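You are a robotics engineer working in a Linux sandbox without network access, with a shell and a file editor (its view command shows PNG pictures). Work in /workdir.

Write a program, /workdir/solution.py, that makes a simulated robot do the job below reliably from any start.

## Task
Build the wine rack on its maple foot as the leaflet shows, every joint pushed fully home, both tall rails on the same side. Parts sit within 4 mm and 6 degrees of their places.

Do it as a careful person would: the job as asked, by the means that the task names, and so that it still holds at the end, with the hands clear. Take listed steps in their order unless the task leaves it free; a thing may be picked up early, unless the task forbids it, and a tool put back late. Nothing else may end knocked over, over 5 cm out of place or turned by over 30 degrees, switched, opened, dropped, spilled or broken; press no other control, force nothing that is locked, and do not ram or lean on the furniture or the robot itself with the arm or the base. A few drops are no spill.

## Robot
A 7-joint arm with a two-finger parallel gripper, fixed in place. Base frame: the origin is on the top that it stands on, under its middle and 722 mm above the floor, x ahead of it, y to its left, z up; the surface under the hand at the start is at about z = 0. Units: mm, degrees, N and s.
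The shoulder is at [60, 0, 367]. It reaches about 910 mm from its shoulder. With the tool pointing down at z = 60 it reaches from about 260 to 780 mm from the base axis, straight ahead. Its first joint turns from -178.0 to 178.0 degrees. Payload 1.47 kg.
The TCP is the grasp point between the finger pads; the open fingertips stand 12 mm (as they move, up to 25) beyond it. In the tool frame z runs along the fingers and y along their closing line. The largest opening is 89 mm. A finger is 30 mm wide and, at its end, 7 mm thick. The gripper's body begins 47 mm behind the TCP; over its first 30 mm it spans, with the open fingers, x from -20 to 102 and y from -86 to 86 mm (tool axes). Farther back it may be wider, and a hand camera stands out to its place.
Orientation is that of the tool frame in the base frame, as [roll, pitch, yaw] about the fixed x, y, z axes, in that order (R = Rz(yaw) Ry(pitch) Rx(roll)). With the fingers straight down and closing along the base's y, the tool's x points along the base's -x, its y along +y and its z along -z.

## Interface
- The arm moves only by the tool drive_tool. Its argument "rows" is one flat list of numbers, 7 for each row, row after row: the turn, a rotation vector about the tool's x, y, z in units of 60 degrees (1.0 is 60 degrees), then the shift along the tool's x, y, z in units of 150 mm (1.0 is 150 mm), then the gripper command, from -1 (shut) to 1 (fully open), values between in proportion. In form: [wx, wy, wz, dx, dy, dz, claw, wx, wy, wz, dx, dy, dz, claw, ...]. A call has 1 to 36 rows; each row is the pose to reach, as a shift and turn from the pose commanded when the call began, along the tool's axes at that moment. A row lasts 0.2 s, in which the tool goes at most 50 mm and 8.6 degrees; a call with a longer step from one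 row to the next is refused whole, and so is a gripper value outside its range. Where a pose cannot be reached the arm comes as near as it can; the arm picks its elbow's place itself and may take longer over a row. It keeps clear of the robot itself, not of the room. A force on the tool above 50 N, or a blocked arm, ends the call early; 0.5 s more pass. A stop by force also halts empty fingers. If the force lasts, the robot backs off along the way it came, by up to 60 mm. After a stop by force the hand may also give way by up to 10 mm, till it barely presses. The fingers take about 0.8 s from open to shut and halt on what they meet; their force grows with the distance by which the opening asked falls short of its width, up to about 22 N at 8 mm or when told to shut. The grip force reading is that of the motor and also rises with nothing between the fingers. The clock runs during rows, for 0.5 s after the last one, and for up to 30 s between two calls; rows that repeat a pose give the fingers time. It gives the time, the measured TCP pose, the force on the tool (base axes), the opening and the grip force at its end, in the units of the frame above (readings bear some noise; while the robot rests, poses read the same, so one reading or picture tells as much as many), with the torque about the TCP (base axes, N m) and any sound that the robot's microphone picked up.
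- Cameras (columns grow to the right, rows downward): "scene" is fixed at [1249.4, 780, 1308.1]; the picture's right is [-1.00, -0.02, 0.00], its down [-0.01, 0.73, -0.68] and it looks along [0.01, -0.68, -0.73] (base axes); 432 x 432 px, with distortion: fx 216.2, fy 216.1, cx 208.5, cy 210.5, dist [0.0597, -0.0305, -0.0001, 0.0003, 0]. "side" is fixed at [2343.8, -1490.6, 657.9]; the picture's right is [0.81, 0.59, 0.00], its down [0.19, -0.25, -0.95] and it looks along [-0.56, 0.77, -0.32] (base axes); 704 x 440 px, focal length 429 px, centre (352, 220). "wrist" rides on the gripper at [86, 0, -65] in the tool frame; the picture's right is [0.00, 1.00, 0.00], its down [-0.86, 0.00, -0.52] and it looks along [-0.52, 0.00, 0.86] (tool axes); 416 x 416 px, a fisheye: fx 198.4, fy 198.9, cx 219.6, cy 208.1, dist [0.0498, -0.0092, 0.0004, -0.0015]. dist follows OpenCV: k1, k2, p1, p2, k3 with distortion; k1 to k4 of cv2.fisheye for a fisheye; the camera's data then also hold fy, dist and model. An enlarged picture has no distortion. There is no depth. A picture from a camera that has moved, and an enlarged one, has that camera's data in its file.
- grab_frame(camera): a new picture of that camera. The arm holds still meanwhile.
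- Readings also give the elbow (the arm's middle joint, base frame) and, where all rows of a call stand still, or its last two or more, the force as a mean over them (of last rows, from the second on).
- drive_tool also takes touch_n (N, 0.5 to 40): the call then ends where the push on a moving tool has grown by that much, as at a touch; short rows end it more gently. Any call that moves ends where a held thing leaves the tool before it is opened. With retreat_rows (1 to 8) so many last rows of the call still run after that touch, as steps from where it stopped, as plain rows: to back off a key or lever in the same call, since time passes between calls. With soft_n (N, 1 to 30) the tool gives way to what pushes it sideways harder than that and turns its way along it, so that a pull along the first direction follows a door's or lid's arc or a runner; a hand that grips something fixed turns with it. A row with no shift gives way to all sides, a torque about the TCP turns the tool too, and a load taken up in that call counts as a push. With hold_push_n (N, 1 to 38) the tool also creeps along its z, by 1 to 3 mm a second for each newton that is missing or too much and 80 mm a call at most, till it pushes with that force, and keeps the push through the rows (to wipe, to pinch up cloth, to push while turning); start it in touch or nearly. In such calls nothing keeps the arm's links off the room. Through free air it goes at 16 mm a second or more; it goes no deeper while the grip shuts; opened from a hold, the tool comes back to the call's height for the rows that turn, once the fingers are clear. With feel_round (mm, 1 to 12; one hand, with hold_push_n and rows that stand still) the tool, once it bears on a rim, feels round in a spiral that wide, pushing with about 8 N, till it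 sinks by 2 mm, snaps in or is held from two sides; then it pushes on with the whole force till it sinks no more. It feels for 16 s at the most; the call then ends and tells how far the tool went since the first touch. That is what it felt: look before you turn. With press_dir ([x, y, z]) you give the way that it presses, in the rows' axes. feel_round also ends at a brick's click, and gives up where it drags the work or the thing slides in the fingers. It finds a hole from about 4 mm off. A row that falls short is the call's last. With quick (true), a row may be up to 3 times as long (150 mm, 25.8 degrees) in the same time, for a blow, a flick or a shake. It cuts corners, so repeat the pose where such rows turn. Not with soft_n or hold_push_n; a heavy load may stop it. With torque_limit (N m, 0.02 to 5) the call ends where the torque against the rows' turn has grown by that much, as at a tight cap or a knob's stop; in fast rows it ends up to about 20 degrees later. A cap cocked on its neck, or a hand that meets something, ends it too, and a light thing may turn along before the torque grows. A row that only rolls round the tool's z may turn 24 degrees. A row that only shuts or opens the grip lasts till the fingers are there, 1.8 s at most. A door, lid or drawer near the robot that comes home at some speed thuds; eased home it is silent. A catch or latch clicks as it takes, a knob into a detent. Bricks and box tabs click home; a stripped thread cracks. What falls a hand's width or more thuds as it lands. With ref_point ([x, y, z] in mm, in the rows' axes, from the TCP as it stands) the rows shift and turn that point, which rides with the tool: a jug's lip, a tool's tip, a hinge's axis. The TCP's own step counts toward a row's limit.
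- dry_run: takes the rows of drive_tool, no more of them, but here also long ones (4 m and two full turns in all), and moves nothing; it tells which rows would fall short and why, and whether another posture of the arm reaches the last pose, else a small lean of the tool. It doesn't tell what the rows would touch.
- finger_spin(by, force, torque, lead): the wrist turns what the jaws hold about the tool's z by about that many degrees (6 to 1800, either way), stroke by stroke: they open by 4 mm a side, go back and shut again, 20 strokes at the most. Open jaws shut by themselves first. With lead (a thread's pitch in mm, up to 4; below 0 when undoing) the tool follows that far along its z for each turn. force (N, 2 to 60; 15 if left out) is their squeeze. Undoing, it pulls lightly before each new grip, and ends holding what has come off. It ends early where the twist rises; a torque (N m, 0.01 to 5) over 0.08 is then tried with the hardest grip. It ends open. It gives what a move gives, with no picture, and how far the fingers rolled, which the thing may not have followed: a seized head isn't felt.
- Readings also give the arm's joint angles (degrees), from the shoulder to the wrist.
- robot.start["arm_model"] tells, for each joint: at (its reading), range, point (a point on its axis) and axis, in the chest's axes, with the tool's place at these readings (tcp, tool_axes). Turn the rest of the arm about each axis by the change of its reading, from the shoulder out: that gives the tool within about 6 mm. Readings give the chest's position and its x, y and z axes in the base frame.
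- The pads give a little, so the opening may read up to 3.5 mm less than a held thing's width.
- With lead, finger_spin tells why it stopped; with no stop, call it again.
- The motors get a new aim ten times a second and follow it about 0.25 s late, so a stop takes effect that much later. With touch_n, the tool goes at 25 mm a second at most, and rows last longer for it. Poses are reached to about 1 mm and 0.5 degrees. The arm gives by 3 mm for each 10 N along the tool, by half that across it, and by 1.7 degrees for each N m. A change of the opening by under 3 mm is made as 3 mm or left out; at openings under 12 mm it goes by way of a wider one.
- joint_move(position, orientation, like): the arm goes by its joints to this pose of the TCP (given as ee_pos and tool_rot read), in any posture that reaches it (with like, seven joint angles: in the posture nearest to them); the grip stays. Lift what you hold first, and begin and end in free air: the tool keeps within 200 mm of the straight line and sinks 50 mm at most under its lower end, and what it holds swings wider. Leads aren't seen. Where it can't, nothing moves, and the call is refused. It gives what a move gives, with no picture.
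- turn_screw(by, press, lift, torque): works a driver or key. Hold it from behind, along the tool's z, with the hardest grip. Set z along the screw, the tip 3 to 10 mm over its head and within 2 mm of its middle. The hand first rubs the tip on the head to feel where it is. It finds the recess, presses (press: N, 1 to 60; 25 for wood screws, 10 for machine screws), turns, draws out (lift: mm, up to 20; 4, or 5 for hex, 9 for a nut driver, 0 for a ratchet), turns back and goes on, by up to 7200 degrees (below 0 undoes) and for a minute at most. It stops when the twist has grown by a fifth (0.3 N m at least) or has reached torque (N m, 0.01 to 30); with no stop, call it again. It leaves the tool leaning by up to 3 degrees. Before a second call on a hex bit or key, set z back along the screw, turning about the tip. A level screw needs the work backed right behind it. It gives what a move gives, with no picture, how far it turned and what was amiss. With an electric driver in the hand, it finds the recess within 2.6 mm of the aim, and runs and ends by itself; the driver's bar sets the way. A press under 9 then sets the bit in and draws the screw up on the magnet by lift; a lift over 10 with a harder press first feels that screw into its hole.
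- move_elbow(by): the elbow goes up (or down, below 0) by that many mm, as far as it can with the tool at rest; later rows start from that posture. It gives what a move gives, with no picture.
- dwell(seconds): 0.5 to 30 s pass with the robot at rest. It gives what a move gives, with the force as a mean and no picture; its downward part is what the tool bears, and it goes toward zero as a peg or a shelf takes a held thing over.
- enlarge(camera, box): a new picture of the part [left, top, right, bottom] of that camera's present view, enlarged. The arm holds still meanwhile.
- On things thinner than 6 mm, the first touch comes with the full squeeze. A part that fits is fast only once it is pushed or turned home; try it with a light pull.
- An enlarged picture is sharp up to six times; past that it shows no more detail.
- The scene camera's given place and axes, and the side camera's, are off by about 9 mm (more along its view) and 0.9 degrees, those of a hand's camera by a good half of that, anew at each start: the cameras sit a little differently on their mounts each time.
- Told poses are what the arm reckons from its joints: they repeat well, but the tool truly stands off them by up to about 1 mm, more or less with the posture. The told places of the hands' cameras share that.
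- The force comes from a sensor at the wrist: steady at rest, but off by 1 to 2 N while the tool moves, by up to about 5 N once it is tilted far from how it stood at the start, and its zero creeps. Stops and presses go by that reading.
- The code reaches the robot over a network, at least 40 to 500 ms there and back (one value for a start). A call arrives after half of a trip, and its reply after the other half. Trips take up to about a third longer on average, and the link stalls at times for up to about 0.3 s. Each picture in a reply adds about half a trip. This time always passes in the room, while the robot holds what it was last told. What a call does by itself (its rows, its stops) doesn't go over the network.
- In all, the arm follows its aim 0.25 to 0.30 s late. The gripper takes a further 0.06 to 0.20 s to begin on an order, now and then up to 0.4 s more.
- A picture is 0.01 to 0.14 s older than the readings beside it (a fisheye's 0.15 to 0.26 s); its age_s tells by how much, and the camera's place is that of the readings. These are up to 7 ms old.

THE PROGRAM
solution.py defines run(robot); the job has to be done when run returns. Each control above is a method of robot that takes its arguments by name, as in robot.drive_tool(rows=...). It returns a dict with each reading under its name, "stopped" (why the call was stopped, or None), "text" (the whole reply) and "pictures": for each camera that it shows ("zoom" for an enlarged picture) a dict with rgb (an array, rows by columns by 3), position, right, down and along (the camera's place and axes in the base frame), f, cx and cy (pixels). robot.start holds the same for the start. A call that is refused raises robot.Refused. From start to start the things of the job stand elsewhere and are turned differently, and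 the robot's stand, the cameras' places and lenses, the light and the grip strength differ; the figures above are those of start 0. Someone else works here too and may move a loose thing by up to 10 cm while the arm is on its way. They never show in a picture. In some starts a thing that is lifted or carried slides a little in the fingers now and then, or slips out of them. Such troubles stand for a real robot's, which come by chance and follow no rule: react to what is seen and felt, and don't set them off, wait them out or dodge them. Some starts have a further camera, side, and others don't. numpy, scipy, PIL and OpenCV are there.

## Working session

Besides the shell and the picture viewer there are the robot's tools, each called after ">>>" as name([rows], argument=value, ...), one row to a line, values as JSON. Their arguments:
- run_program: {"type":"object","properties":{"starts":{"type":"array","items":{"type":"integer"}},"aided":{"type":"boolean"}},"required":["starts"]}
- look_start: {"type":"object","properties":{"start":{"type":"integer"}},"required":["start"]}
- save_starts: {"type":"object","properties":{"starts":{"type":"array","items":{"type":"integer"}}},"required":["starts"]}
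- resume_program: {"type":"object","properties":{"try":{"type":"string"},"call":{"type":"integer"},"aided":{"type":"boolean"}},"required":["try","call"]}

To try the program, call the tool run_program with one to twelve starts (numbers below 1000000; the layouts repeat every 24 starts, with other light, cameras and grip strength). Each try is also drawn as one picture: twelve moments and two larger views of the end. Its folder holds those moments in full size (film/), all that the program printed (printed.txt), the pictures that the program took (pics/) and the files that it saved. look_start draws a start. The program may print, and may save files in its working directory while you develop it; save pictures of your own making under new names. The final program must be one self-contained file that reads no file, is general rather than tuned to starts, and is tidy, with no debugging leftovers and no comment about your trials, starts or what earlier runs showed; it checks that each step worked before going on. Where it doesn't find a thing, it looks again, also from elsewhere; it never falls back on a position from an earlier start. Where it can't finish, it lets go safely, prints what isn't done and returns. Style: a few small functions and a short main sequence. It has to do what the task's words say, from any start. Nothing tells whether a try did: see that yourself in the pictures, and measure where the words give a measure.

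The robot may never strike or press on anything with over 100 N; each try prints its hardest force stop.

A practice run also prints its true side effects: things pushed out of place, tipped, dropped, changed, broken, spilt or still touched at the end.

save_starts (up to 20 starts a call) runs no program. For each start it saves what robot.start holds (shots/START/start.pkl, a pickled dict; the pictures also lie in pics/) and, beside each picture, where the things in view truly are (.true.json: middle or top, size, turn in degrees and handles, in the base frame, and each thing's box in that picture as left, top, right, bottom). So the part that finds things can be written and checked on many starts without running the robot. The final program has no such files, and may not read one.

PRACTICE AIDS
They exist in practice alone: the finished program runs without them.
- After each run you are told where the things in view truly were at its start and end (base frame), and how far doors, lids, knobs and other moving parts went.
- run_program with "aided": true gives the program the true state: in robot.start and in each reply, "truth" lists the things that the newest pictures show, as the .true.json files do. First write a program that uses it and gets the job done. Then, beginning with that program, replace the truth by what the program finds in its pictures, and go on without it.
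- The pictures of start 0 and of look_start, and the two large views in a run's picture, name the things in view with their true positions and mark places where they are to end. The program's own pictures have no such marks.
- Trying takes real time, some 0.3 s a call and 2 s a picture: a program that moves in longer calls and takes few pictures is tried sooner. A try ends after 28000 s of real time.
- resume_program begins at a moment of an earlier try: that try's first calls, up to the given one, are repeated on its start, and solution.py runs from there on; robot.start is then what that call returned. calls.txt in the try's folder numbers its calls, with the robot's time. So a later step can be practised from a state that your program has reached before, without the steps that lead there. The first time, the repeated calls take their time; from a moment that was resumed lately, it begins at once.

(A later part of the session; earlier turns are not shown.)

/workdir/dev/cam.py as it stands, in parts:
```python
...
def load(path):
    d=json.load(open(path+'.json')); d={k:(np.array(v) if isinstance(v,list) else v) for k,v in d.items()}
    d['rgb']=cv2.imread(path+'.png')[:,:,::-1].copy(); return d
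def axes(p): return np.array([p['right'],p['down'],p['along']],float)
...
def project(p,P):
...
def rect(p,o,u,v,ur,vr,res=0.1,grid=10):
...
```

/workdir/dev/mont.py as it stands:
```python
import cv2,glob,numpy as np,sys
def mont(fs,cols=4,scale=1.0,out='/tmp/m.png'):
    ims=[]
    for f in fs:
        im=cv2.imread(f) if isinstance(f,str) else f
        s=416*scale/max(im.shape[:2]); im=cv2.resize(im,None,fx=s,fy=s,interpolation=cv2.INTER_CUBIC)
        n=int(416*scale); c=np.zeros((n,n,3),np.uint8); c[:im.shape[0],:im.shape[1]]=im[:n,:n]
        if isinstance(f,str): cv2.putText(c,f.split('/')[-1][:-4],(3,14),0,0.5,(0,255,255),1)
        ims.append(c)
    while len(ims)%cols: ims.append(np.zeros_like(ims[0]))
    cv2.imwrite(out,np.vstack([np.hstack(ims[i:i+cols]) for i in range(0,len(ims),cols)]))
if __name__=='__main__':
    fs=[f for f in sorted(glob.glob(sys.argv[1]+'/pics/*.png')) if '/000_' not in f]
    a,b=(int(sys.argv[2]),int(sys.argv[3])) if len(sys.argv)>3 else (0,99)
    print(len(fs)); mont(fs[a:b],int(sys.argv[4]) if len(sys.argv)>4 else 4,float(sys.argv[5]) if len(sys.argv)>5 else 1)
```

View /tmp/m.png

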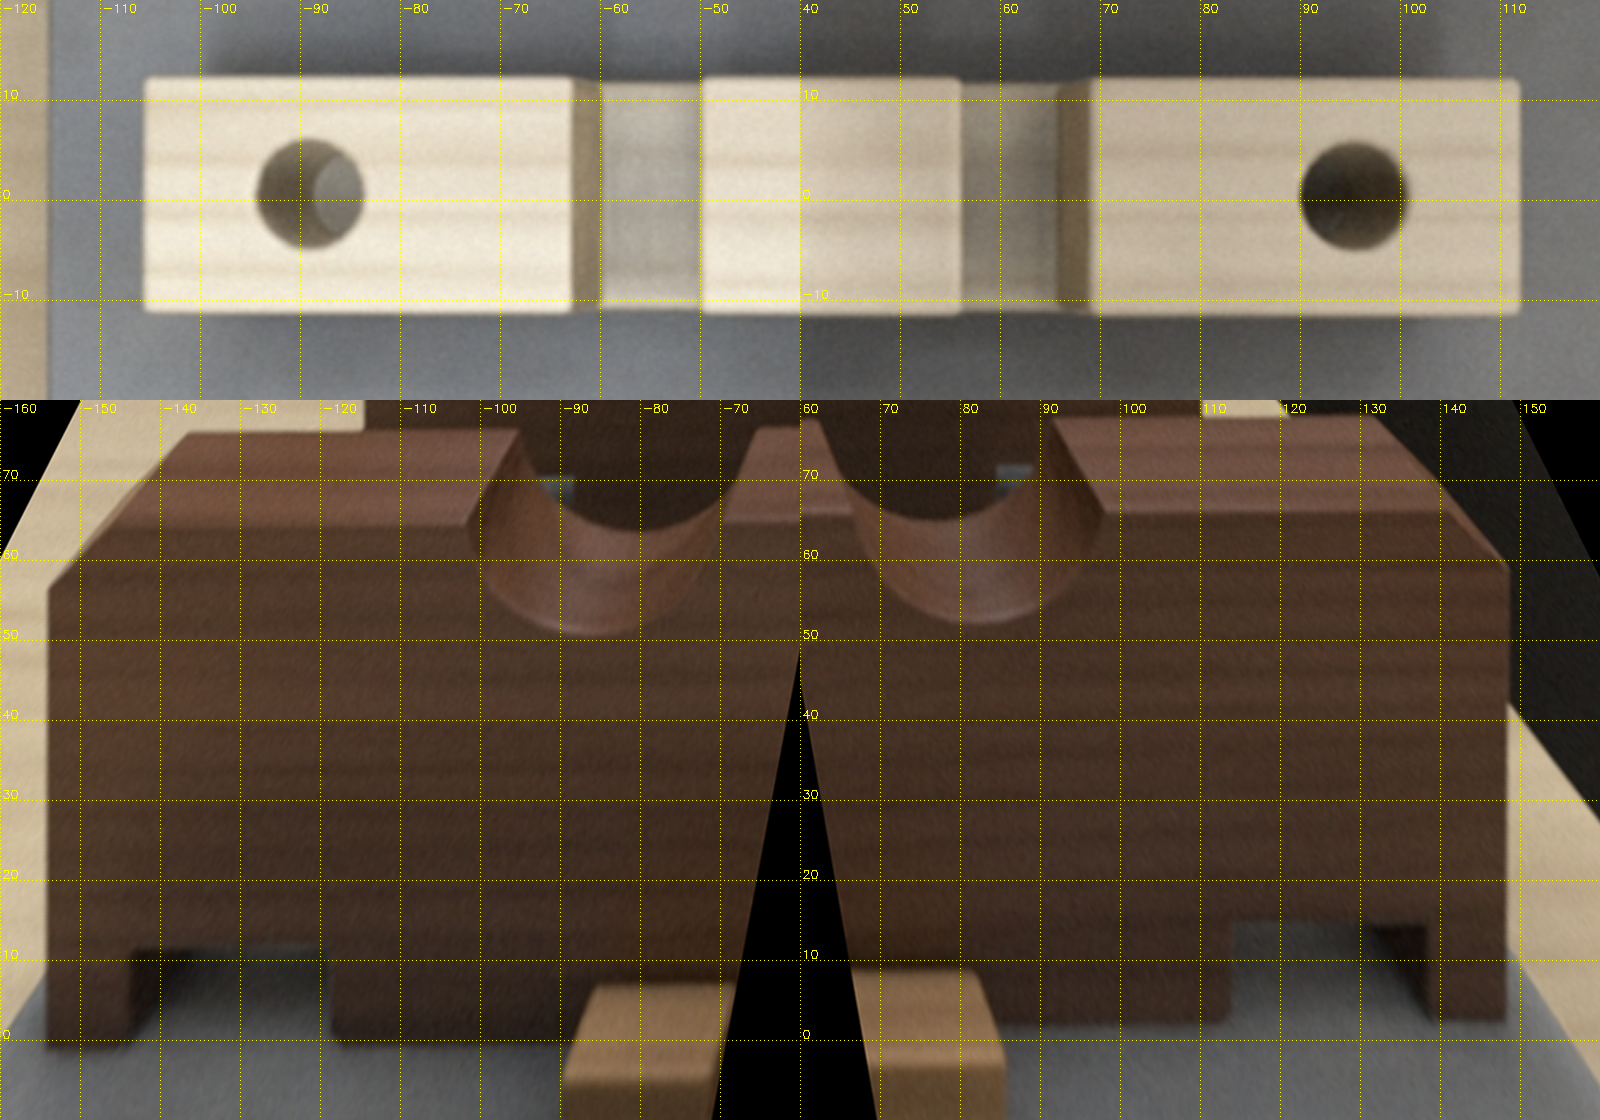

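```bash
cd /workdir/dev; cat > p0_motion.py <<'E'
import cv2
import numpy as np
from scipy.optimize import least_squares
from scipy.spatial.transform import Rotation

X, Y, Z = np.eye(3)


def frame(at=(0, 0, 0), yaw=0.0, pitch=0.0, roll=0.0):
    """A 4 x 4 pose from a place and angles in degrees."""
    pose = np.eye(4)
    pose[:3, :3] = Rotation.from_euler("xyz", [roll, pitch, yaw], degrees=True).as_matrix()
    pose[:3, 3] = at
    return pose


def nudge(step):
    """A pose from a shift (mm) and a rotation vector (degrees)."""
    pose = np.eye(4)
    pose[:3, :3] = cv2.Rodrigues(np.radians(np.asarray(step[3:], float)))[0]
    pose[:3, 3] = step[:3]
    return pose


def between(a, b):
    """The shift and rotation vector that lead from pose a to pose b, in a's axes."""
    rel = np.linalg.inv(a) @ b
    return np.r_[rel[:3, 3], Rotation.from_matrix(rel[:3, :3]).as_rotvec(degrees=True)]


def apply(pose, points):
    return np.asarray(points, float) @ pose[:3, :3].T + pose[:3, 3]


def unit(v):
    v = np.asarray(v, float)
    return v / np.maximum(np.linalg.norm(v, axis=-1, keepdims=True), 1e-9)


def heading(v):
    return np.degrees(np.arctan2(v[1], v[0]))


def wrap(angle):
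    return (angle + 180) % 360 - 180


def raised(pose, by):
    return frame([0, 0, by]) @ pose


def downward(at, yaw, pitch=0.0, roll=0.0):
    """A tool pose with the camera's side towards yaw; pitch swings the fingers to that side."""
    return frame(at, yaw, roll=180) @ frame(pitch=pitch) @ frame(roll=roll)


class Arm:
    def __init__(self, start):
        model = start["arm_model"]
        chest = np.eye(4)
        chest[:3, :3], chest[:3, 3] = np.transpose(start["chest axes"]), start["chest position"]
        self.zero = np.array(model["at"])
        self.limits = np.array(model["range"]).T
        self.points = apply(chest, model["point"])
        self.axes = np.array(model["axis"]) @ chest[:3, :3].T
        self.tool = np.eye(4)
        self.tool[:3, :3], self.tool[:3, 3] = np.transpose(model["tool_axes"]), model["tcp"]
        self.tool = chest @ self.tool
        self.shoulder = self.points[1]

    def forward(self, joints):
        pose, places = np.eye(4), []
        for point, axis, angle in zip(self.points, self.axes, joints - self.zero):
            places.append(apply(pose, point))
            link = nudge(np.r_[0, 0, 0, axis * angle])
            link[:3, 3] = point - link[:3, :3] @ point
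            pose = pose @ link
        return pose @ self.tool, places[3], places[4]

    def posture(self, pose, lean=30):
        def misfit(joints):
            tool, elbow, wrist = self.forward(joints)
            left = unit(np.cross(Z, wrist - self.shoulder))
            up = np.cross(unit(wrist - self.shoulder), left)
            swivel = heading([(elbow - self.shoulder) @ up, (elbow - self.shoulder) @ left])
            return np.r_[tool[:3, 3] - pose[:3, 3], 200 * (tool - pose)[:3, :3].ravel(), 0.05 * (swivel - lean)]
        bearing = heading(pose[:3, 3] - 200 * pose[:3, 2] - self.shoulder)
        twist = np.clip(wrap(bearing - heading(pose[:3, 1]) - 90), -160, 160)
        seed = np.array([bearing + 45, 35, -50, 100, 25, 65, twist])
        fit = least_squares(misfit, seed, bounds=(self.limits[0] + 5, self.limits[1] - 5), xtol=1e-4, max_nfev=40)
        return fit.x if np.abs(fit.fun[:-1]).max() < 0.5 else None


class Hand:
    def __init__(self, robot):
        self.robot, self.state, self.claw = robot, robot.start, 1.0
        self.arm = Arm(robot.start)

    @property
    def pose(self):
        roll, pitch, yaw = self.state["tool_rot"]
        return frame(self.state["ee_pos"], yaw, pitch, roll)

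    def drive(self, steps, **options):
        rows = [v for s in steps for v in (*np.divide(s[3:], 60), *np.divide(s[:3], 150), self.claw)]
        self.state = self.robot.drive_tool(rows=[float(v) for v in rows], **options)
        return self.state["stopped"]

    def move(self, goal, pace=40.0, rest=1, **options):
        step = between(self.pose, goal)
        count = int(np.ceil(max(np.linalg.norm(step[:3]) / pace, np.linalg.norm(step[3:]) / 7, 1)))
        return self.drive([step * min(i / count, 1) for i in range(1, count + rest + 1)], **options)

    def swing(self, goal):
        joints = self.arm.posture(goal)
        angles = Rotation.from_matrix(goal[:3, :3]).as_euler("xyz", degrees=True)
        self.state = self.robot.joint_move(position=goal[:3, 3].tolist(), orientation=angles.tolist(), like=joints.tolist())
        return joints
E
cat > t_ik.py <<'E'
from p0_motion import *
import pickle,time
np.set_printoptions(precision=1,suppress=True,linewidth=150)
st=pickle.load(open('../shots/0/start.pkl','rb'))
A=Arm(st)
print(A.forward(np.array([-47.8, -9.4, 13.5, 129.6, 2.6, 59.5, 144.5])))
for p,yaw,pitch,roll in [([560,0,300],0,0,0),([345,-390,250],-90,0,0),([345,-390,50],-90,0,0),([345,-390,50],0,0,0),([345,-390,200],90,0,0),([375,-585,60],0,0,0),([375,-641,45],0,0,0),([375,-641,45],0,15,0),([375,-697,60],0,35,0),([333,-697,60],0,35,0),([333,-753,60],0,35,20),([333,-753,60],0,35,-20),([270,-22,140],0,0,0),([183,-11,30],0,-30,0),([156,-116,30],-50,-30,0),([156,-116,30],-50,-15,0),([156,-116,30],-50,0,0)]:
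    t=time.time(); q=A.posture(downward(p,yaw,pitch,roll)); 
    print(p,yaw,pitch,roll,q, None if q is None else A.forward(q)[1:],'%.3f'%(time.time()-t))
E
python3 t_ik.py
```

```text
(array([[  -1. ,    0. ,    0. ,  406.1],
       [   0. ,    1. ,    0. , -230.9],
       [  -0. ,    0. ,   -1. ,  310.9],
       [   0. ,    0. ,    0. ,    1. ]]), array([ 70.7,   6.2, 664.4]), array([ 344.1, -186.6,  557.6]))
[560, 0, 300] 0 0 0 [ 69.9  27.9 -80.  111.4  30.2  66.6 -21.8] (array([158.4, 118.6, 621.6]), array([489.4,  28.2, 546.8])) 0.090
[345, -390, 250] -90 0 0 [ 17.2  29.2 -78.1 119.2  33.8  59.1  11.8] (array([220.6,  -4.3, 617.5]), array([ 329.5, -315.6,  496.8])) 0.081
[345, -390, 50] -90 0 0 [ -8.7  45.8 -43.5 120.1  55.2  36.9  -1.2] (array([288.2, -71.6, 544.1]), array([ 346.7, -314. ,  296.8])) 0.072
[345, -390, 50] 0 0 0 [ -8.7  45.8 -43.5 120.1  55.2  36.9 -91.2] (array([288.2, -71.6, 544.1]), array([ 346.6, -313.9,  296.8])) 0.073
[345, -390, 200] 90 0 0 [   9.8   30.7  -68.1  121.8   37.    52.  -170. ] (array([232.3, -19.9, 608.9]), array([ 331.7, -315.1,  446.8])) 0.088
[375, -585, 60] 0 0 0 [-40.6  65.1 -33.3  69.9  37.2  55.4 -79.4] (array([ 256.7, -207.2,  450.5]), array([ 361. , -510.2,  306.8])) 0.086
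[375, -641, 45] 0 0 0 [-53.6  81.  -30.2  37.5  32.8  66.6 -73.2] (array([ 214.3, -254.6,  367.8]), array([ 352.9, -568.2,  291.8])) 0.055
[375, -641, 45] 0 15 0 [-52.   73.9 -31.1  54.8  52.8  58.1 -90.7] (array([ 219.2, -248.7,  404.9]), array([ 311.9, -564.9,  283.6])) 0.075
[375, -697, 60] 0 35 0 None None 0.097
[333, -697, 60] 0 35 0 [ -69.    84.6  -29.8   33.8   70.6   68.8 -101.5] (array([ 141.7, -285.8,  349.1]), array([ 203.8, -622.4,  270.8])) 0.097
[333, -753, 60] 0 35 20 None None 0.082
[333, -753, 60] 0 35 -20 [ -63.1   82.4  -29.7   43.8   81.7   44.8 -110.1] (array([ 170.9, -276.3,  360.8]), array([ 235.4, -601.4,  244.9])) 0.073
[270, -22, 140] 0 0 0 [ 131.3   46.  -116.8  176.    60.    47.9  -43.9] (array([-33. , 177. , 587.4]), array([215.3,  30.8, 386.8])) 0.060
[183, -11, 30] 0 -30 0 [ 69.4  36.  -49.9 163.5  59.4  42.6 -43.5] (array([167.8, 172.6, 584.1]), array([258.6,  41.4, 271.3])) 0.085
[156, -116, 30] -50 -30 0 [ 18.5  36.9 -50.4 159.1  55.7  45.  -39.8] (array([264.9,  25.8, 581.2]), array([ 240.2, -140.4,  272.9])) 0.077
[156, -116, 30] -50 -15 0 [ 32.2  33.9 -53.9 167.9  81.9  34.7 -54.3] (array([242.6,  64.9, 592.8]), array([216.8, -92.4, 279.9])) 0.065
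[156, -116, 30] -50 0 0 [ 41.5  33.4 -51.4 172.7 118.7  29.3 -76.8] (array([228.4,  94.1, 593.6]), array([201.6, -55.1, 276.8])) 0.043
```

```bash
cd /workdir; cat dev/p0_motion.py > solution.py; sed -n '/^def axes/,/^def tri/p' dev/cam.py | head -n -1 >> solution.py; cat >> solution.py <<'E'
CAM=np.array([86,0,-65.])
def wrist_model(h):
    st=h.robot.start
    p=dict(st['pictures']['wrist']); r=st['tool_rot']; M=h.pose@np.linalg.inv(frame(st['ee_pos'],r[2],r[1],r[0]))
    p['position']=apply(M,p['position'])
    for k in('right','down','along'): p[k]=M[:3,:3]@p[k]
    return p
def zoom(h,P,half,cam='wrist'):
    p=wrist_model(h) if cam=='wrist' else h.robot.start['pictures'][cam]
    P=np.array(P,float); uv=project(p,P); k=max(35,half/np.linalg.norm(P-p['position'])*p['f'])
    return h.robot.enlarge(camera=cam,box=[int(uv[0]-k),int(uv[1]-k*(1 if cam!='side' else .63)),int(uv[0]+k),int(uv[1]+k*(1 if cam!='side' else .63))])
def say(h,tag=''):
    s=h.state; print(tag,s['time'],s['ee_pos'],s['tool_rot'],s['ft_force'],s['grip_width'],s['joint angles'],s['elbow'],s['stopped'])
def run(robot):
    h=Hand(robot); np.set_printoptions(precision=2,suppress=True)
    h.move(downward([540,-100,280],180)); say(h)
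    print(h.swing(downward([540,-100,280],57))); say(h)
    h.move(h.pose)
    zoom(h,[540,-100,370],250,'side'); zoom(h,[540,-100,370],150,'scene')
    h.claw=-1; h.move(h.pose,rest=5)
    zoom(h,[540,-100,370],250,'side'); zoom(h,[540,-100,370],150,'scene')
    h.claw=1
    print(h.swing(downward([540,-100,280],-38))); say(h)
    h.move(h.pose,rest=5)
    zoom(h,[540,-100,370],250,'side'); zoom(h,[540,-100,370],150,'scene')
    h.claw=-1; h.move(h.pose,rest=5)
    zoom(h,[540,-100,370],250,'side'); zoom(h,[540,-100,370],150,'scene')
    h.claw=1
    for p,yaw in (([345,-390,230],0),([345,-390,230],-90),([345,-390,230],60),([345,-330,130],-90)):
        g=downward(p,yaw); print(h.swing(g)); say(h); h.move(g); say(h,'  again')
        robot.grab_frame(camera='wrist')
        zoom(h,[345,-260,38],125); zoom(h,[345,-520,38],125)
    g=downward([480,-390,120],-90); h.move(g); say(h)
    for i in range(4):
        h.move(g,rest=0); say(h,'fix')
    for d in (0.1,0.2,0.3,-0.2,-0.2,-0.2):
        h.drive([np.array([d,d,0,0,0,d/4])]); say(h,'small %g'%d)
    h.move(downward([490,-390,60],0))
    for c in (-1,-0.72,-0.45,0,0.5):
        h.claw=c; h.move(downward([490,-390,50],0),rest=4)
        h.move(downward([490,-390,15],0),touch_n=3); say(h,'touch %g'%c); print(h.state['text'])
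        h.drive([np.array([0,0,-10,0,0,0])])
E
```

```text
(no output)
```

>>> run_program(starts=[2])

```text
start 2: the program crashed; ended at 36 s after 25 calls; force stops 0; side effects: none; picture: runs/009_start2/film.png
truly, at the start (base frame, mm): tall notched rail middle [375.0, -585.0, 45.0], turned 180.0 degrees; low scalloped rail middle [375.0, -641.0, 35.0], turned 180.0 degrees; notched maple runner middle [375.0, -200.0, 25.0], turned 90.0 degrees; tall notched rail middle [375.0, -697.0, 45.0], turned 180.0 degrees; low scalloped rail middle [375.0, -753.0, 35.0], turned 180.0 degrees; notched maple runner middle [375.0, -143.0, 25.0], turned 90.0 degrees; turned walnut post middle [480.0, -22.0, 89.0], turned 90.0 degrees; red finial middle [522.0, -10.0, 27.0], turned -174.0 degrees; turned walnut post middle [410.0, -22.0, 89.0], turned 90.0 degrees; red finial middle [239.0, -179.0, 27.0], turned 2.0 degrees; turned walnut post middle [340.0, -22.0, 89.0], turned 90.0 degrees; red finial middle [386.0, -71.0, 27.0], turned 140.0 degrees; turned walnut post middle [270.0, -22.0, 89.0], turned 90.0 degrees; red finial middle [281.0, 22.0, 15.0], turned -147.0 degrees; maple rack foot middle [345.0, -390.0, 25.0], turned 90.0 degrees; wine rack parts board middle [375.0, -390.0, 15.0], turned 90.0 degrees
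truly, at the end (base frame, mm): tall notched rail middle [375.0, -585.0, 45.0], turned 180.0 degrees; low scalloped rail middle [375.0, -641.0, 35.0], turned 180.0 degrees; notched maple runner middle [375.0, -200.0, 25.0], turned 90.0 degrees; tall notched rail middle [375.0, -697.0, 45.0], turned 180.0 degrees; low scalloped rail middle [375.0, -753.0, 35.0], turned 180.0 degrees; notched maple runner middle [375.0, -143.0, 25.0], turned 90.0 degrees; turned walnut post middle [480.0, -22.0, 89.0], turned 90.0 degrees; red finial middle [522.0, -10.0, 27.0], turned -174.0 degrees; turned walnut post middle [410.0, -22.0, 89.0], turned 90.0 degrees; red finial middle [239.0, -179.0, 27.0], turned 2.0 degrees; turned walnut post middle [340.0, -22.0, 89.0], turned 90.0 degrees; red finial middle [386.0, -71.0, 27.0], turned 140.0 degrees; turned walnut post middle [270.0, -22.0, 89.0], turned 90.0 degrees; red finial middle [281.0, 22.0, 15.0], turned -147.0 degrees; maple rack foot middle [345.0, -390.0, 25.0], turned 90.0 degrees; wine rack parts board middle [375.0, -390.0, 15.0], turned 90.0 degrees
 1.9 [540.4, -99.2, 280.6] [180.0, -0.1, -179.9] [0.0, 0.0, -0.1] 88.8 [-35.7, 7.4, 24.9, 116.7, -3.7, 56.8, 170.9] [142.2, -32.2, 651.0] None
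[ 60.01  28.27 -80.55 115.34  31.49  63.43 -91.64]
 8.1 [540.1, -99.5, 279.8] [-179.9, 0.0, 57.0] [-0.2, -0.3, -0.3] 88.8 [58.5, 25.2, -77.9, 115.5, 28.2, 62.1, -89.2] [174.0, 87.8, 627.0] None
[ 60.01  28.27 -80.55 115.34  31.49  63.43   3.36]
 17.0 [540.4, -100.5, 279.5] [-179.9, 0.0, -37.9] [-0.1, -0.3, 0.0] 0.0 [59.1, 26.8, -79.2, 115.4, 30.1, 62.7, 4.2] [177.1, 94.9, 623.9] None
[ 14.58  30.08 -74.56 120.37  35.43  56.45 -79.21]
 27.7 [345.2, -390.1, 229.8] [180.0, -0.2, 0.2] [0.0, -0.3, 0.1] 0.0 [12.9, 27.4, -72.1, 120.7, 32.5, 54.9, -77.4] [216.0, -15.0, 620.0] None
  again 28.9 [344.9, -390.1, 229.7] [179.8, 0.3, -0.3] [0.2, -0.4, 0.0] 75.7 [13.2, 27.7, -72.3, 120.6, 32.3, 55.0, -76.7] [217.8, -15.0, 618.8] None
[ 14.59  30.08 -74.56 120.36  35.43  56.45  10.8 ]
 33.1 [344.9, -389.9, 229.9] [179.8, -0.1, -90.0] [0.1, -0.4, -0.2] 88.8 [13.8, 28.6, -73.2, 120.5, 33.4, 55.5, 12.2] [220.9, -12.0, 617.0] None
  again 34.4 [344.9, -389.9, 230.0] [-179.7, 0.0, -89.9] [0.0, -0.4, -0.1] 88.8 [13.7, 28.2, -73.2, 120.7, 33.7, 55.3, 11.8] [219.1, -13.1, 618.1] None
Traceback (most recent call last):
  File "solution.py", line 171, in run
    zoom(h,[345,-260,38],125); zoom(h,[345,-520,38],125)
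                               ~~~~^^^^^^^^^^^^^^^^^^^^^
  File "solution.py", line 150, in zoom
    return h.robot.enlarge(camera=cam,box=[int(uv[0]-k),int(uv[1]-k*(1 if cam!='side' else .63)),int(uv[0]+k),int(uv[1]+k*(1 if cam!='side' else .63))])
           ~~~~~~~~~~~~~~~^^^^^^^^^^^^^^^^^^^^^^^^^^^^^^^^^^^^^^^^^^^^^^^^^^^^^^^^^^^^^^^^^^^^^^^^^^^^^^^^^^^^^^^^^^^^^^^^^^^^^^^^^^^^^^^^^^^^^^^^^^^^^^
Refused: -33 is not a number from 0 to 416
```

```bash
cd /workdir; python3 - <<'E'
s=open('solution.py').read()
s=s.replace("    return h.robot.enlarge(","    if cam=='wrist': k=min(k,207); uv=np.clip(uv,k,415-k)\n    return h.robot.enlarge(")
a=s.index("    h.move(downward([540,-100,280],180))"); b=s.index("    for p,yaw in")
s=s[:a]+s[b:]
s=s.replace("(([345,-390,230],0),([345,-390,230],-90),","(")
s=s.replace("""    for i in range(4):
        h.move(g,rest=0); say(h,'fix')""","""    for i in range(3):
        h.state=robot.dwell(seconds=0.5); say(h,'dwell')
    for i in range(3):
        h.drive([np.zeros(6)]*2); say(h,'still')
    for i in range(6):
        h.move(g,rest=0); say(h,'fix')
        h.state=robot.dwell(seconds=0.5); say(h,'dwell')""")
open('solution.py','w').write(s)
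E
cat runs/009_start2/calls.txt | tail -3; python3 dev/mont.py runs/009_start2 0 8 4 1.1
```

```text
22 34.4 s drive_tool
23 34.7 s grab_frame
24 35.1 s enlarge
13
```

>>> resume_program(try="runs/009_start2", call=24)

```text
start 2: the program crashed; ended at 41 s after 3 calls; force stops 0; side effects: none; picture: runs/010_start2/film.png
truly, at the start (base frame, mm): tall notched rail middle [375.0, -585.0, 45.0], turned 180.0 degrees; low scalloped rail middle [375.0, -641.0, 35.0], turned 180.0 degrees; notched maple runner middle [375.0, -200.0, 25.0], turned 90.0 degrees; tall notched rail middle [375.0, -697.0, 45.0], turned 180.0 degrees; low scalloped rail middle [375.0, -753.0, 35.0], turned 180.0 degrees; notched maple runner middle [375.0, -143.0, 25.0], turned 90.0 degrees; turned walnut post middle [480.0, -22.0, 89.0], turned 90.0 degrees; red finial middle [522.0, -10.0, 27.0], turned -174.0 degrees; turned walnut post middle [410.0, -22.0, 89.0], turned 90.0 degrees; red finial middle [239.0, -179.0, 27.0], turned 2.0 degrees; turned walnut post middle [340.0, -22.0, 89.0], turned 90.0 degrees; red finial middle [386.0, -71.0, 27.0], turned 140.0 degrees; turned walnut post middle [270.0, -22.0, 89.0], turned 90.0 degrees; red finial middle [281.0, 22.0, 15.0], turned -147.0 degrees; maple rack foot middle [345.0, -390.0, 25.0], turned 90.0 degrees; wine rack parts board middle [375.0, -390.0, 15.0], turned 90.0 degrees
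truly, at the end (base frame, mm): tall notched rail middle [375.0, -585.0, 45.0], turned 180.0 degrees; low scalloped rail middle [375.0, -641.0, 35.0], turned 180.0 degrees; notched maple runner middle [375.0, -200.0, 25.0], turned 90.0 degrees; tall notched rail middle [375.0, -697.0, 45.0], turned 180.0 degrees; low scalloped rail middle [375.0, -753.0, 35.0], turned 180.0 degrees; notched maple runner middle [375.0, -143.0, 25.0], turned 90.0 degrees; turned walnut post middle [480.0, -22.0, 89.0], turned 90.0 degrees; red finial middle [522.0, -10.0, 27.0], turned -174.0 degrees; turned walnut post middle [410.0, -22.0, 89.0], turned 90.0 degrees; red finial middle [239.0, -179.0, 27.0], turned 2.0 degrees; turned walnut post middle [340.0, -22.0, 89.0], turned 90.0 degrees; red finial middle [386.0, -71.0, 27.0], turned 140.0 degrees; turned walnut post middle [270.0, -22.0, 89.0], turned 90.0 degrees; red finial middle [281.0, 22.0, 15.0], turned -147.0 degrees; maple rack foot middle [345.0, -390.0, 25.0], turned 90.0 degrees; wine rack parts board middle [375.0, -390.0, 15.0], turned 90.0 degrees
[  14.13   29.28  -73.89  120.45   34.52   56.   -138.59]
 39.3 [345.2, -389.7, 229.5] [-180.0, -0.3, 60.0] [-0.1, -0.2, -0.2] 88.8 [11.7, 25.9, -70.5, 120.7, 30.6, 54.4, -135.9] [211.0, -18.9, 623.0] None
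  again 40.5 [344.8, -390.1, 230.1] [-179.9, 0.4, 59.9] [0.0, -0.2, -0.1] 88.8 [12.4, 25.9, -71.0, 121.0, 30.2, 53.9, -135.4] [211.1, -18.0, 623.0] None
Traceback (most recent call last):
  File "solution.py", line 159, in run
    zoom(h,[345,-260,38],125); zoom(h,[345,-520,38],125)
    ~~~~^^^^^^^^^^^^^^^^^^^^^
  File "solution.py", line 148, in zoom
    p=wrist_model(h) if cam=='wrist' else h.robot.start['pictures'][cam]
      ~~~~~~~~~~~^^^
  File "solution.py", line 143, in wrist_model
    p=dict(st['pictures']['wrist']); r=st['tool_rot']; M=h.pose@np.linalg.inv(frame(st['ee_pos'],r[2],r[1],r[0]))
           ~~~~~~~~~~~~~~^^^^^^^^^
KeyError: 'wrist'
```

View /tmp/m.png

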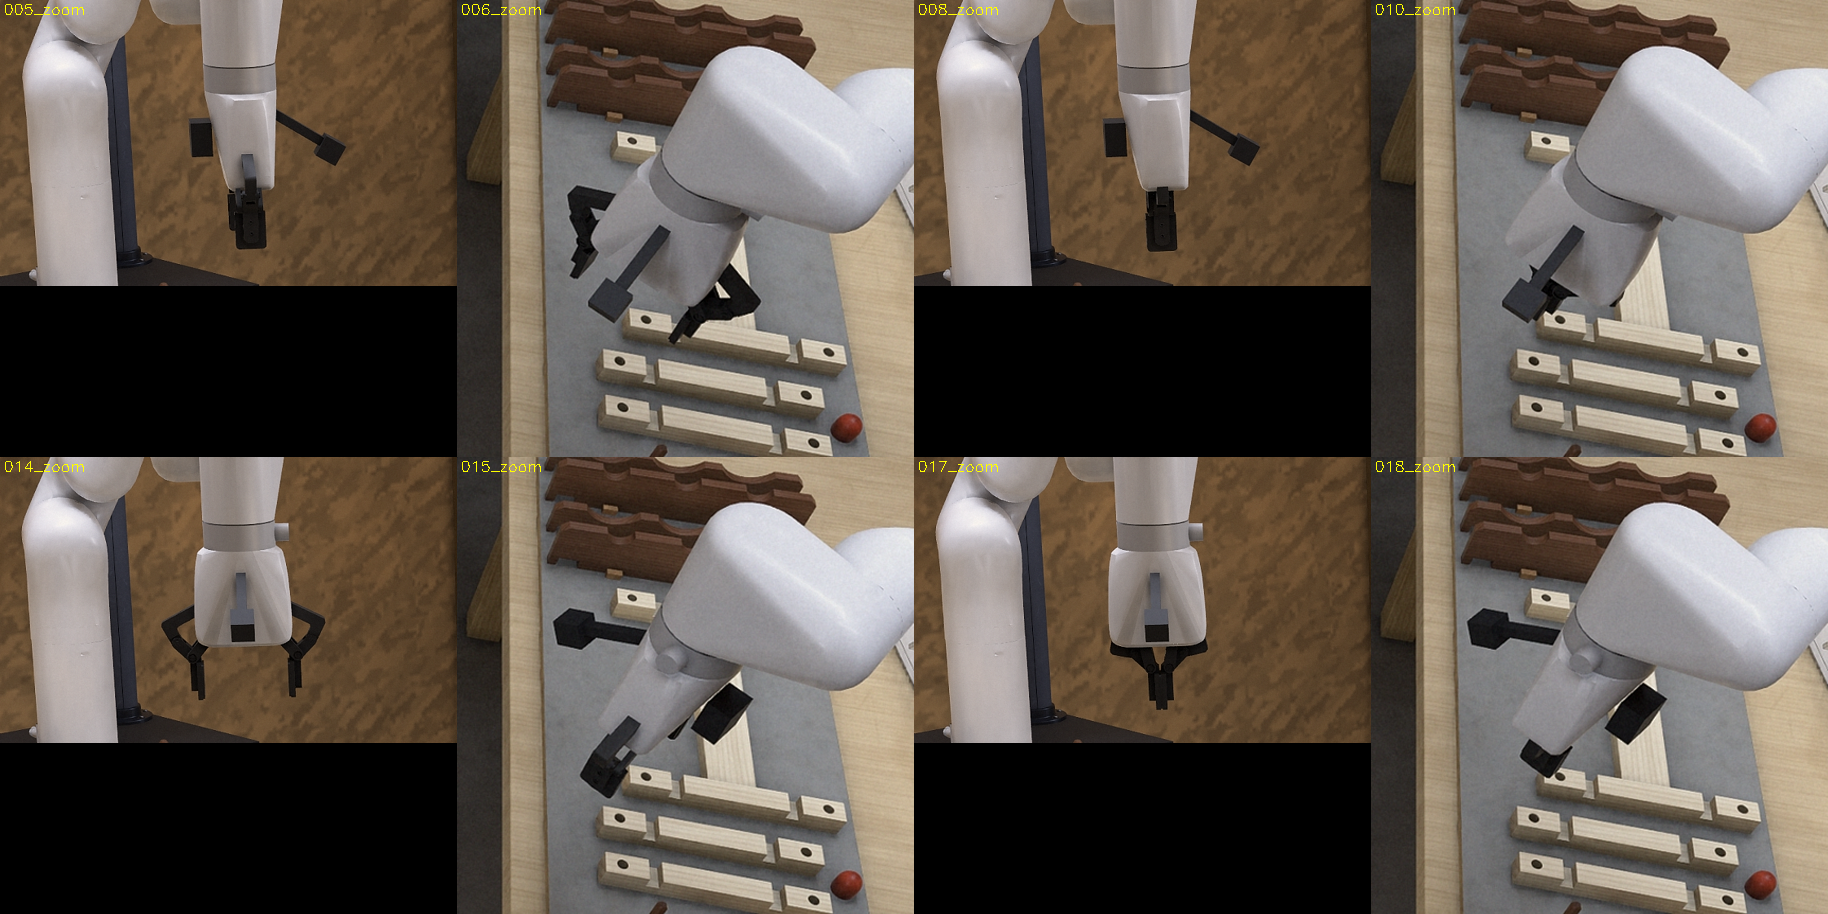

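```bash
cd /workdir; python3 - <<'E'
s=open('solution.py').read()
s=s.replace("    st=h.robot.start\n","    st=h.st\n").replace("    h=Hand(robot);","    h=Hand(robot); h.st=dict(robot.start); h.st['pictures']=robot.grab_frame(camera='wrist')['pictures'];")
open('solution.py','w').write(s)
E
cd dev; python3 - <<'E'
from cam import *
L=lambda n: load('../runs/009_start2/pics/%03d_zoom'%n)
def d(a): return [np.cos(np.radians(a)),np.sin(np.radians(a)),0]
o=[540,-100,280]
ims=[rect(L(5),o,d(57),[0,0,1],(-100,130),(-50,200),0.5,20),rect(L(14),o,d(52),[0,0,1],(-115,115),(-50,200),0.5,20),rect(L(17),o,d(52),[0,0,1],(-115,115),(-50,200),0.5,20)]
m=np.hstack(ims); m=(255*(m/255.)**0.6).astype(np.uint8)
cv2.imwrite('/tmp/m.png',cv2.resize(m,None,fx=1.3,fy=1.3))
E
```

```text
(no output)
```

>>> resume_program(try="runs/009_start2", call=24)

```text
start 2: the program ran to its end; ended at 106 s after 52 calls; force stops 0; side effects: none; picture: runs/011_start2/film.png
truly, at the start (base frame, mm): tall notched rail middle [375.0, -585.0, 45.0], turned 180.0 degrees; low scalloped rail middle [375.0, -641.0, 35.0], turned 180.0 degrees; notched maple runner middle [375.0, -200.0, 25.0], turned 90.0 degrees; tall notched rail middle [375.0, -697.0, 45.0], turned 180.0 degrees; low scalloped rail middle [375.0, -753.0, 35.0], turned 180.0 degrees; notched maple runner middle [375.0, -143.0, 25.0], turned 90.0 degrees; turned walnut post middle [480.0, -22.0, 89.0], turned 90.0 degrees; red finial middle [522.0, -10.0, 27.0], turned -174.0 degrees; turned walnut post middle [410.0, -22.0, 89.0], turned 90.0 degrees; red finial middle [239.0, -179.0, 27.0], turned 2.0 degrees; turned walnut post middle [340.0, -22.0, 89.0], turned 90.0 degrees; red finial middle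 [386.0, -71.0, 27.0], turned 140.0 degrees; turned walnut post middle [270.0, -22.0, 89.0], turned 90.0 degrees; red finial middle [281.0, 22.0, 15.0], turned -147.0 degrees; maple rack foot middle [345.0, -390.0, 25.0], turned 90.0 degrees; wine rack parts board middle [375.0, -390.0, 15.0], turned 90.0 degrees
truly, at the end (base frame, mm): tall notched rail middle [375.0, -585.0, 45.0], turned 180.0 degrees; low scalloped rail middle [375.0, -641.0, 35.0], turned 180.0 degrees; notched maple runner middle [375.0, -200.0, 25.0], turned 90.0 degrees; tall notched rail middle [375.0, -697.0, 45.0], turned 180.0 degrees; low scalloped rail middle [375.0, -753.0, 35.0], turned 180.0 degrees; notched maple runner middle [375.0, -143.0, 25.0], turned 90.0 degrees; turned walnut post middle [480.0, -22.0, 89.0], turned 90.0 degrees; red finial middle [522.0, -10.0, 27.0], turned -174.0 degrees; turned walnut post middle [410.0, -22.0, 89.0], turned 90.0 degrees; red finial middle [239.0, -179.0, 27.0], turned 2.0 degrees; turned walnut post middle [340.0, -22.0, 89.0], turned 90.0 degrees; red finial middle [386.0, -71.0, 27.0], turned 140.0 degrees; turned walnut post middle [270.0, -22.0, 89.0], turned 90.0 degrees; red finial middle [281.0, 22.0, 15.0], turned -147.0 degrees; wine rack parts board middle [375.0, -390.0, 15.0], turned 90.0 degrees; maple rack foot middle [345.0, -390.0, 25.0], turned 90.0 degrees
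0.4, -0.1, 0.6] 23.9 [-16.8, 52.9, -28.7, 97.2, 37.2, 39.7, -64.9] [303.1, -100.0, 507.0] stopped in row 1: the force on the tool changed by as much as was asked; the commanded pose now lies on the row's line, as far along as the tool got
time: 95.1
ee_pos: [489.8, -390.9, 36.4]
tool_rot: [180.0, -0.2, -0.4]
ft_force: [-0.4, -0.1, 0.6]
moment: [0.02, 0.0, 0.02]
grip_width: 23.9
finger_force: 0.6
joint angles: [-16.8, 52.9, -28.7, 97.2, 37.2, 39.7, -64.9]
elbow: [303.1, -100.0, 507.0]
joints allow a turn about the tool's z of: [250.0, -160.0]
chest position: [0.0, 0.0, 366.9]
chest axes: [[1.0, 0.0, 0.0], [0.0, 1.0, 0.0], [0.0, 0.0, 1.0]]
stopped in row 1: the force on the tool changed by as much as was asked; the commanded pose now lies on the row's line, as far along as the tool got
touch 0 99.8 [490.2, -390.4, 34.9] [180.0, 0.3, 0.2] [-0.3, -0.3, 0.3] 44.9 [-16.9, 53.2, -28.5, 96.9, 36.3, 39.8, -64.7] [304.0, -100.1, 506.1] stopped in row 1: the force on the tool changed by as much as was asked; the commanded pose now lies on the row's line, as far along as the tool got
time: 99.8
ee_pos: [490.2, -390.4, 34.9]
tool_rot: [180.0, 0.3, 0.2]
ft_force: [-0.3, -0.3, 0.3]
moment: [0.07, 0.0, 0.02]
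grip_width: 44.9
finger_force: 0.2
joint angles: [-16.9, 53.2, -28.5, 96.9, 36.3, 39.8, -64.7]
elbow: [304.0, -100.1, 506.1]
joints allow a turn about the tool's z of: [250.0, -160.0]
chest position: [0.0, 0.0, 366.9]
chest axes: [[1.0, 0.0, 0.0], [0.0, 1.0, 0.0], [0.0, 0.0, 1.0]]
stopped in row 1: the force on the tool changed by as much as was asked; the commanded pose now lies on the row's line, as far along as the tool got
touch 0.5 104.6 [490.0, -390.0, 30.4] [-179.9, -0.1, 0.2] [-0.5, -0.5, 1.5] 67.2 [-17.6, 53.3, -27.6, 97.1, 36.5, 38.9, -65.1] [302.9, -102.9, 505.0] stopped in row 1: the force on the tool changed by as much as was asked; the commanded pose now lies on the row's line, as far along as the tool got
time: 104.6
ee_pos: [490.0, -390.0, 30.4]
tool_rot: [-179.9, -0.1, 0.2]
ft_force: [-0.5, -0.5, 1.5]
moment: [0.12, 0.01, 0.02]
grip_width: 67.2
finger_force: 0.4
joint angles: [-17.6, 53.3, -27.6, 97.1, 36.5, 38.9, -65.1]
elbow: [302.9, -102.9, 505.0]
joints allow a turn about the tool's z of: [250.0, -160.0]
chest position: [0.0, 0.0, 366.9]
chest axes: [[1.0, 0.0, 0.0], [0.0, 1.0, 0.0], [0.0, 0.0, 1.0]]
stopped in row 1: the force on the tool changed by as much as was asked; the commanded pose now lies on the row's line, as far along as the tool got
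```

View /tmp/m.png

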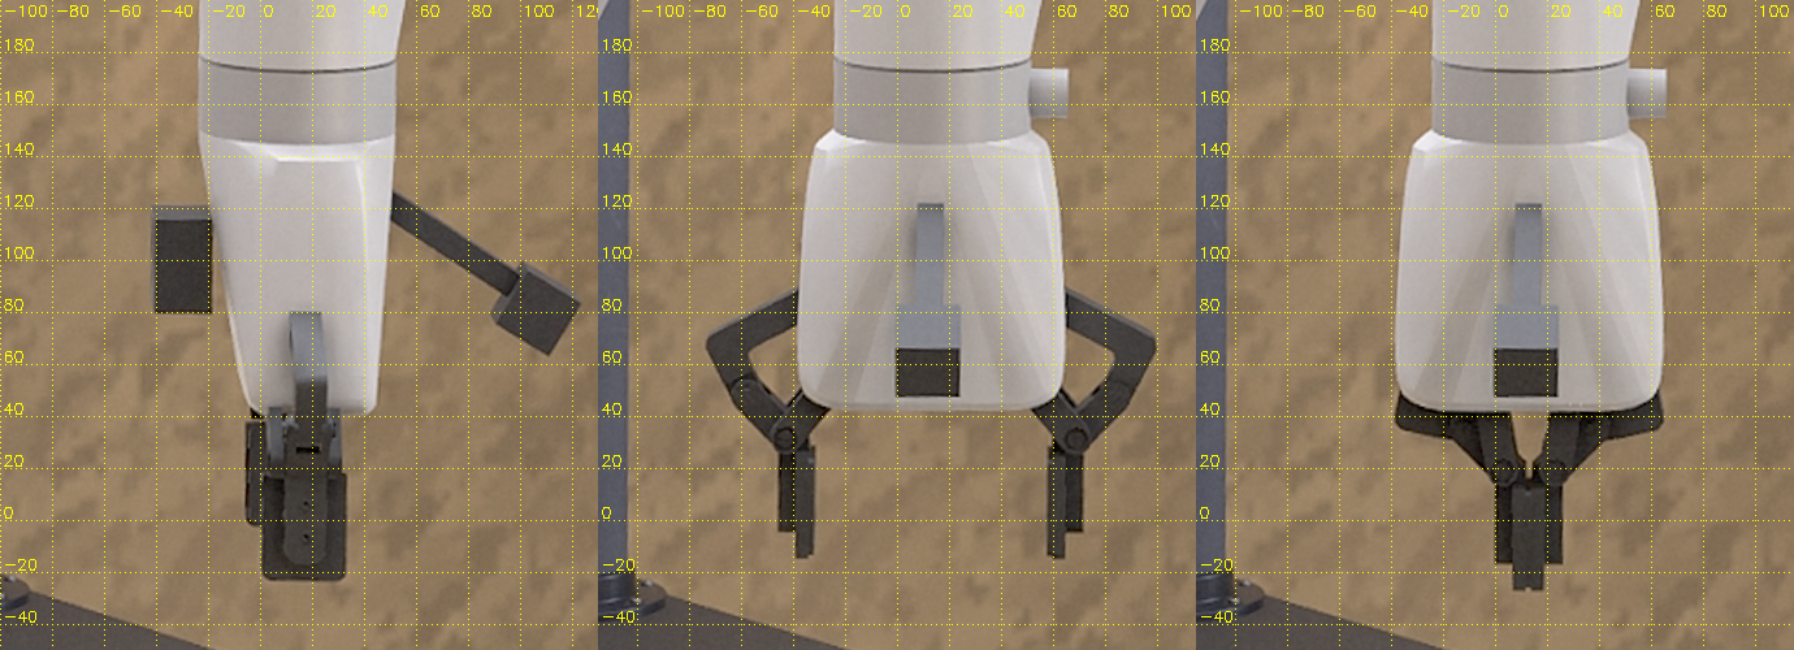

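```bash
cd /workdir; grep -E "^( |dwell|still|fix|small|touch)" runs/011_start2/printed.txt | cut -c1-170
```

```text
 39.8 [345.4, -389.9, 230.3] [179.9, -0.1, 59.9] [-0.4, -0.4, -0.1] 88.8 [12.1, 26.0, -71.0, 120.9, 30.9, 54.2, -136.0] [211.1, -18.0, 623.0] None
  again 41.0 [344.7, -390.1, 230.2] [180.0, 0.1, 60.0] [0.0, -0.4, -0.2] 88.8 [12.1, 26.1, -71.0, 120.8, 30.7, 54.3, -136.0] [211.1, -18.0, 623.0] None
 46.4 [345.2, -330.3, 129.5] [179.9, 0.2, -90.0] [0.1, -0.5, 0.2] 88.8 [14.7, 33.1, -62.7, 132.6, 47.3, 41.5, 7.2] [245.8, 1.0, 599.0] None
  again 47.6 [344.9, -329.4, 130.7] [-179.9, -0.3, -89.9] [-0.2, -0.6, -0.1] 88.8 [15.5, 32.7, -63.1, 133.2, 47.2, 40.7, 7.3] [244.0, 3.0, 601.2] None
 50.8 [479.9, -390.1, 119.3] [179.7, 0.3, -90.0] [0.0, -0.2, 0.1] 88.8 [-1.3, 50.5, -50.4, 99.7, 47.4, 54.0, 18.4] [306.8, -46.3, 527.0] None
dwell 52.1 [479.8, -390.3, 119.3] [179.8, 0.3, -90.0] [-0.2, -0.2, -0.2] 88.8 [-1.3, 50.5, -50.3, 99.8, 47.4, 53.9, 18.3] [306.0, -45.9, 527.9] None
dwell 53.4 [479.8, -390.3, 119.3] [179.8, 0.3, -90.0] [-0.1, -0.2, -0.1] 88.8 [-1.3, 50.5, -50.3, 99.8, 47.4, 53.9, 18.3] [306.0, -45.9, 527.9] None
dwell 54.7 [479.8, -390.2, 119.3] [179.8, 0.3, -90.0] [0.0, -0.1, -0.2] 88.8 [-1.3, 50.5, -50.3, 99.8, 47.4, 53.9, 18.3] [306.0, -45.9, 527.9] None
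still 55.9 [479.8, -390.3, 119.3] [179.8, 0.3, -90.0] [0.0, -0.3, -0.2] 88.8 [-1.3, 50.5, -50.3, 99.8, 47.4, 53.9, 18.3] [306.0, -45.9, 527.9] None
still 57.2 [479.8, -390.3, 119.3] [179.8, 0.3, -90.0] [-0.1, -0.2, -0.2] 88.8 [-1.3, 50.5, -50.3, 99.8, 47.4, 53.9, 18.3] [306.0, -45.9, 527.9] None
still 58.4 [479.8, -390.3, 119.3] [179.8, 0.3, -90.0] [-0.2, -0.2, -0.1] 88.8 [-1.3, 50.5, -50.3, 99.8, 47.4, 53.9, 18.3] [306.0, -45.9, 527.9] None
fix 59.4 [479.6, -390.2, 120.3] [-179.6, -0.1, -90.0] [0.1, -0.4, -0.1] 88.8 [-1.0, 50.0, -50.4, 100.6, 47.9, 53.0, 17.8] [305.0, -44.9, 530.1] None
dwell 60.7 [479.6, -390.3, 120.2] [-179.6, -0.1, -90.0] [0.2, -0.6, -0.3] 88.8 [-1.0, 50.0, -50.4, 100.6, 47.8, 53.0, 17.9] [305.0, -44.9, 530.1] None
fix 61.8 [480.9, -390.3, 120.4] [179.9, -0.2, -90.0] [-0.1, -0.2, -0.1] 88.8 [-0.8, 50.3, -50.5, 100.1, 47.4, 53.4, 18.5] [306.0, -44.1, 528.0] None
dwell 63.1 [480.9, -390.2, 120.4] [179.9, -0.2, -90.0] [-0.2, -0.4, 0.0] 88.8 [-0.8, 50.3, -50.5, 100.1, 47.4, 53.4, 18.4] [306.0, -44.1, 528.0] None
fix 64.1 [479.3, -389.1, 120.2] [179.9, -0.2, -90.0] [-0.2, -0.4, 0.1] 88.8 [-0.7, 50.1, -50.6, 100.5, 47.4, 53.2, 18.3] [306.0, -42.9, 529.1] None
dwell 65.4 [479.3, -389.2, 120.1] [179.9, -0.2, -90.0] [-0.2, -0.4, 0.1] 88.8 [-0.7, 50.2, -50.5, 100.5, 47.4, 53.2, 18.3] [306.0, -42.9, 529.1] None
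fix 66.4 [480.5, -390.8, 119.3] [179.8, 0.3, -90.0] [-0.1, -0.2, -0.2] 88.8 [-1.4, 50.6, -50.3, 99.6, 47.3, 54.0, 18.4] [307.0, -46.0, 527.0] None
dwell 67.7 [480.4, -390.9, 119.4] [179.8, 0.3, -90.0] [-0.2, -0.4, -0.1] 88.8 [-1.4, 50.5, -50.3, 99.6, 47.3, 54.0, 18.4] [306.0, -46.2, 527.0] None
fix 68.8 [479.8, -389.5, 120.4] [-179.6, -0.1, -90.0] [0.3, -0.4, 0.0] 88.8 [-0.9, 49.9, -50.3, 100.7, 47.8, 53.0, 17.9] [304.9, -44.0, 530.0] None
dwell 70.1 [479.7, -389.6, 120.3] [-179.6, -0.1, -90.0] [0.2, -0.5, 0.0] 88.8 [-0.9, 49.9, -50.3, 100.7, 47.8, 52.9, 17.9] [304.9, -44.0, 530.0] None
fix 71.1 [479.7, -389.8, 120.2] [179.8, 0.3, -90.0] [0.1, -0.3, -0.2] 88.8 [-1.2, 50.3, -50.3, 99.9, 47.2, 53.9, 18.5] [305.9, -45.9, 528.1] None
dwell 72.4 [479.8, -389.7, 120.3] [179.8, 0.3, -90.0] [-0.1, -0.1, -0.1] 88.8 [-1.2, 50.3, -50.3, 99.9, 47.2, 53.9, 18.4] [305.9, -45.9, 528.1] None
small 0.1 73.4 [479.8, -389.7, 120.3] [179.8, 0.3, -90.0] [0.0, -0.2, 0.0] 88.8 [-1.2, 50.3, -50.3, 99.9, 47.2, 53.9, 18.4] [305.9, -45.9, 528.1] None
small 0.2 74.5 [480.2, -390.8, 120.2] [179.8, 0.3, -90.0] [-0.2, -0.5, -0.2] 88.8 [-1.4, 50.4, -50.3, 99.6, 47.2, 54.0, 18.4] [305.9, -45.9, 528.1] None
small 0.3 75.5 [480.1, -390.8, 120.2] [179.8, 0.3, -90.0] [-0.2, -0.5, -0.1] 88.8 [-1.4, 50.4, -50.3, 99.7, 47.2, 54.0, 18.4] [305.9, -45.9, 528.1] None
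small -0.2 76.5 [480.1, -390.8, 120.2] [179.8, 0.3, -90.0] [-0.1, -0.4, -0.2] 88.8 [-1.4, 50.4, -50.3, 99.7, 47.2, 54.0, 18.4] [305.9, -45.9, 528.1] None
small -0.2 77.6 [480.1, -390.8, 120.2] [179.8, 0.3, -90.0] [-0.2, -0.5, -0.1] 88.8 [-1.4, 50.4, -50.3, 99.7, 47.2, 54.0, 18.4] [305.9, -45.9, 528.1] None
small -0.2 78.6 [480.1, -390.8, 120.2] [179.8, 0.3, -90.0] [-0.2, -0.6, -0.1] 88.8 [-1.4, 50.4, -50.3, 99.7, 47.2, 54.0, 18.4] [305.9, -45.9, 528.1] None
touch -1 85.8 [489.7, -389.5, 35.4] [179.9, 0.1, -0.1] [-0.5, -0.1, 0.9] 0.0 [-15.9, 53.2, -29.5, 97.3, 37.7, 39.9, -65.3] [305.1, -97.0, 506.1] stopped in row 1: the for
touch -0.72 90.5 [491.1, -388.8, 36.5] [180.0, -0.2, 0.4] [-0.3, -0.3, 0.7] 12.0 [-16.4, 52.9, -28.9, 97.4, 37.5, 39.6, -65.7] [303.9, -98.0, 507.0] stopped in row 1: the
touch -0.45 95.1 [489.8, -390.9, 36.4] [180.0, -0.2, -0.4] [-0.4, -0.1, 0.6] 23.9 [-16.8, 52.9, -28.7, 97.2, 37.2, 39.7, -64.9] [303.1, -100.0, 507.0] stopped in row 1: t
touch 0 99.8 [490.2, -390.4, 34.9] [180.0, 0.3, 0.2] [-0.3, -0.3, 0.3] 44.9 [-16.9, 53.2, -28.5, 96.9, 36.3, 39.8, -64.7] [304.0, -100.1, 506.1] stopped in row 1: the for
touch 0.5 104.6 [490.0, -390.0, 30.4] [-179.9, -0.1, 0.2] [-0.5, -0.5, 1.5] 67.2 [-17.6, 53.3, -27.6, 97.1, 36.5, 38.9, -65.1] [302.9, -102.9, 505.0] stopped in row 1: th
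```

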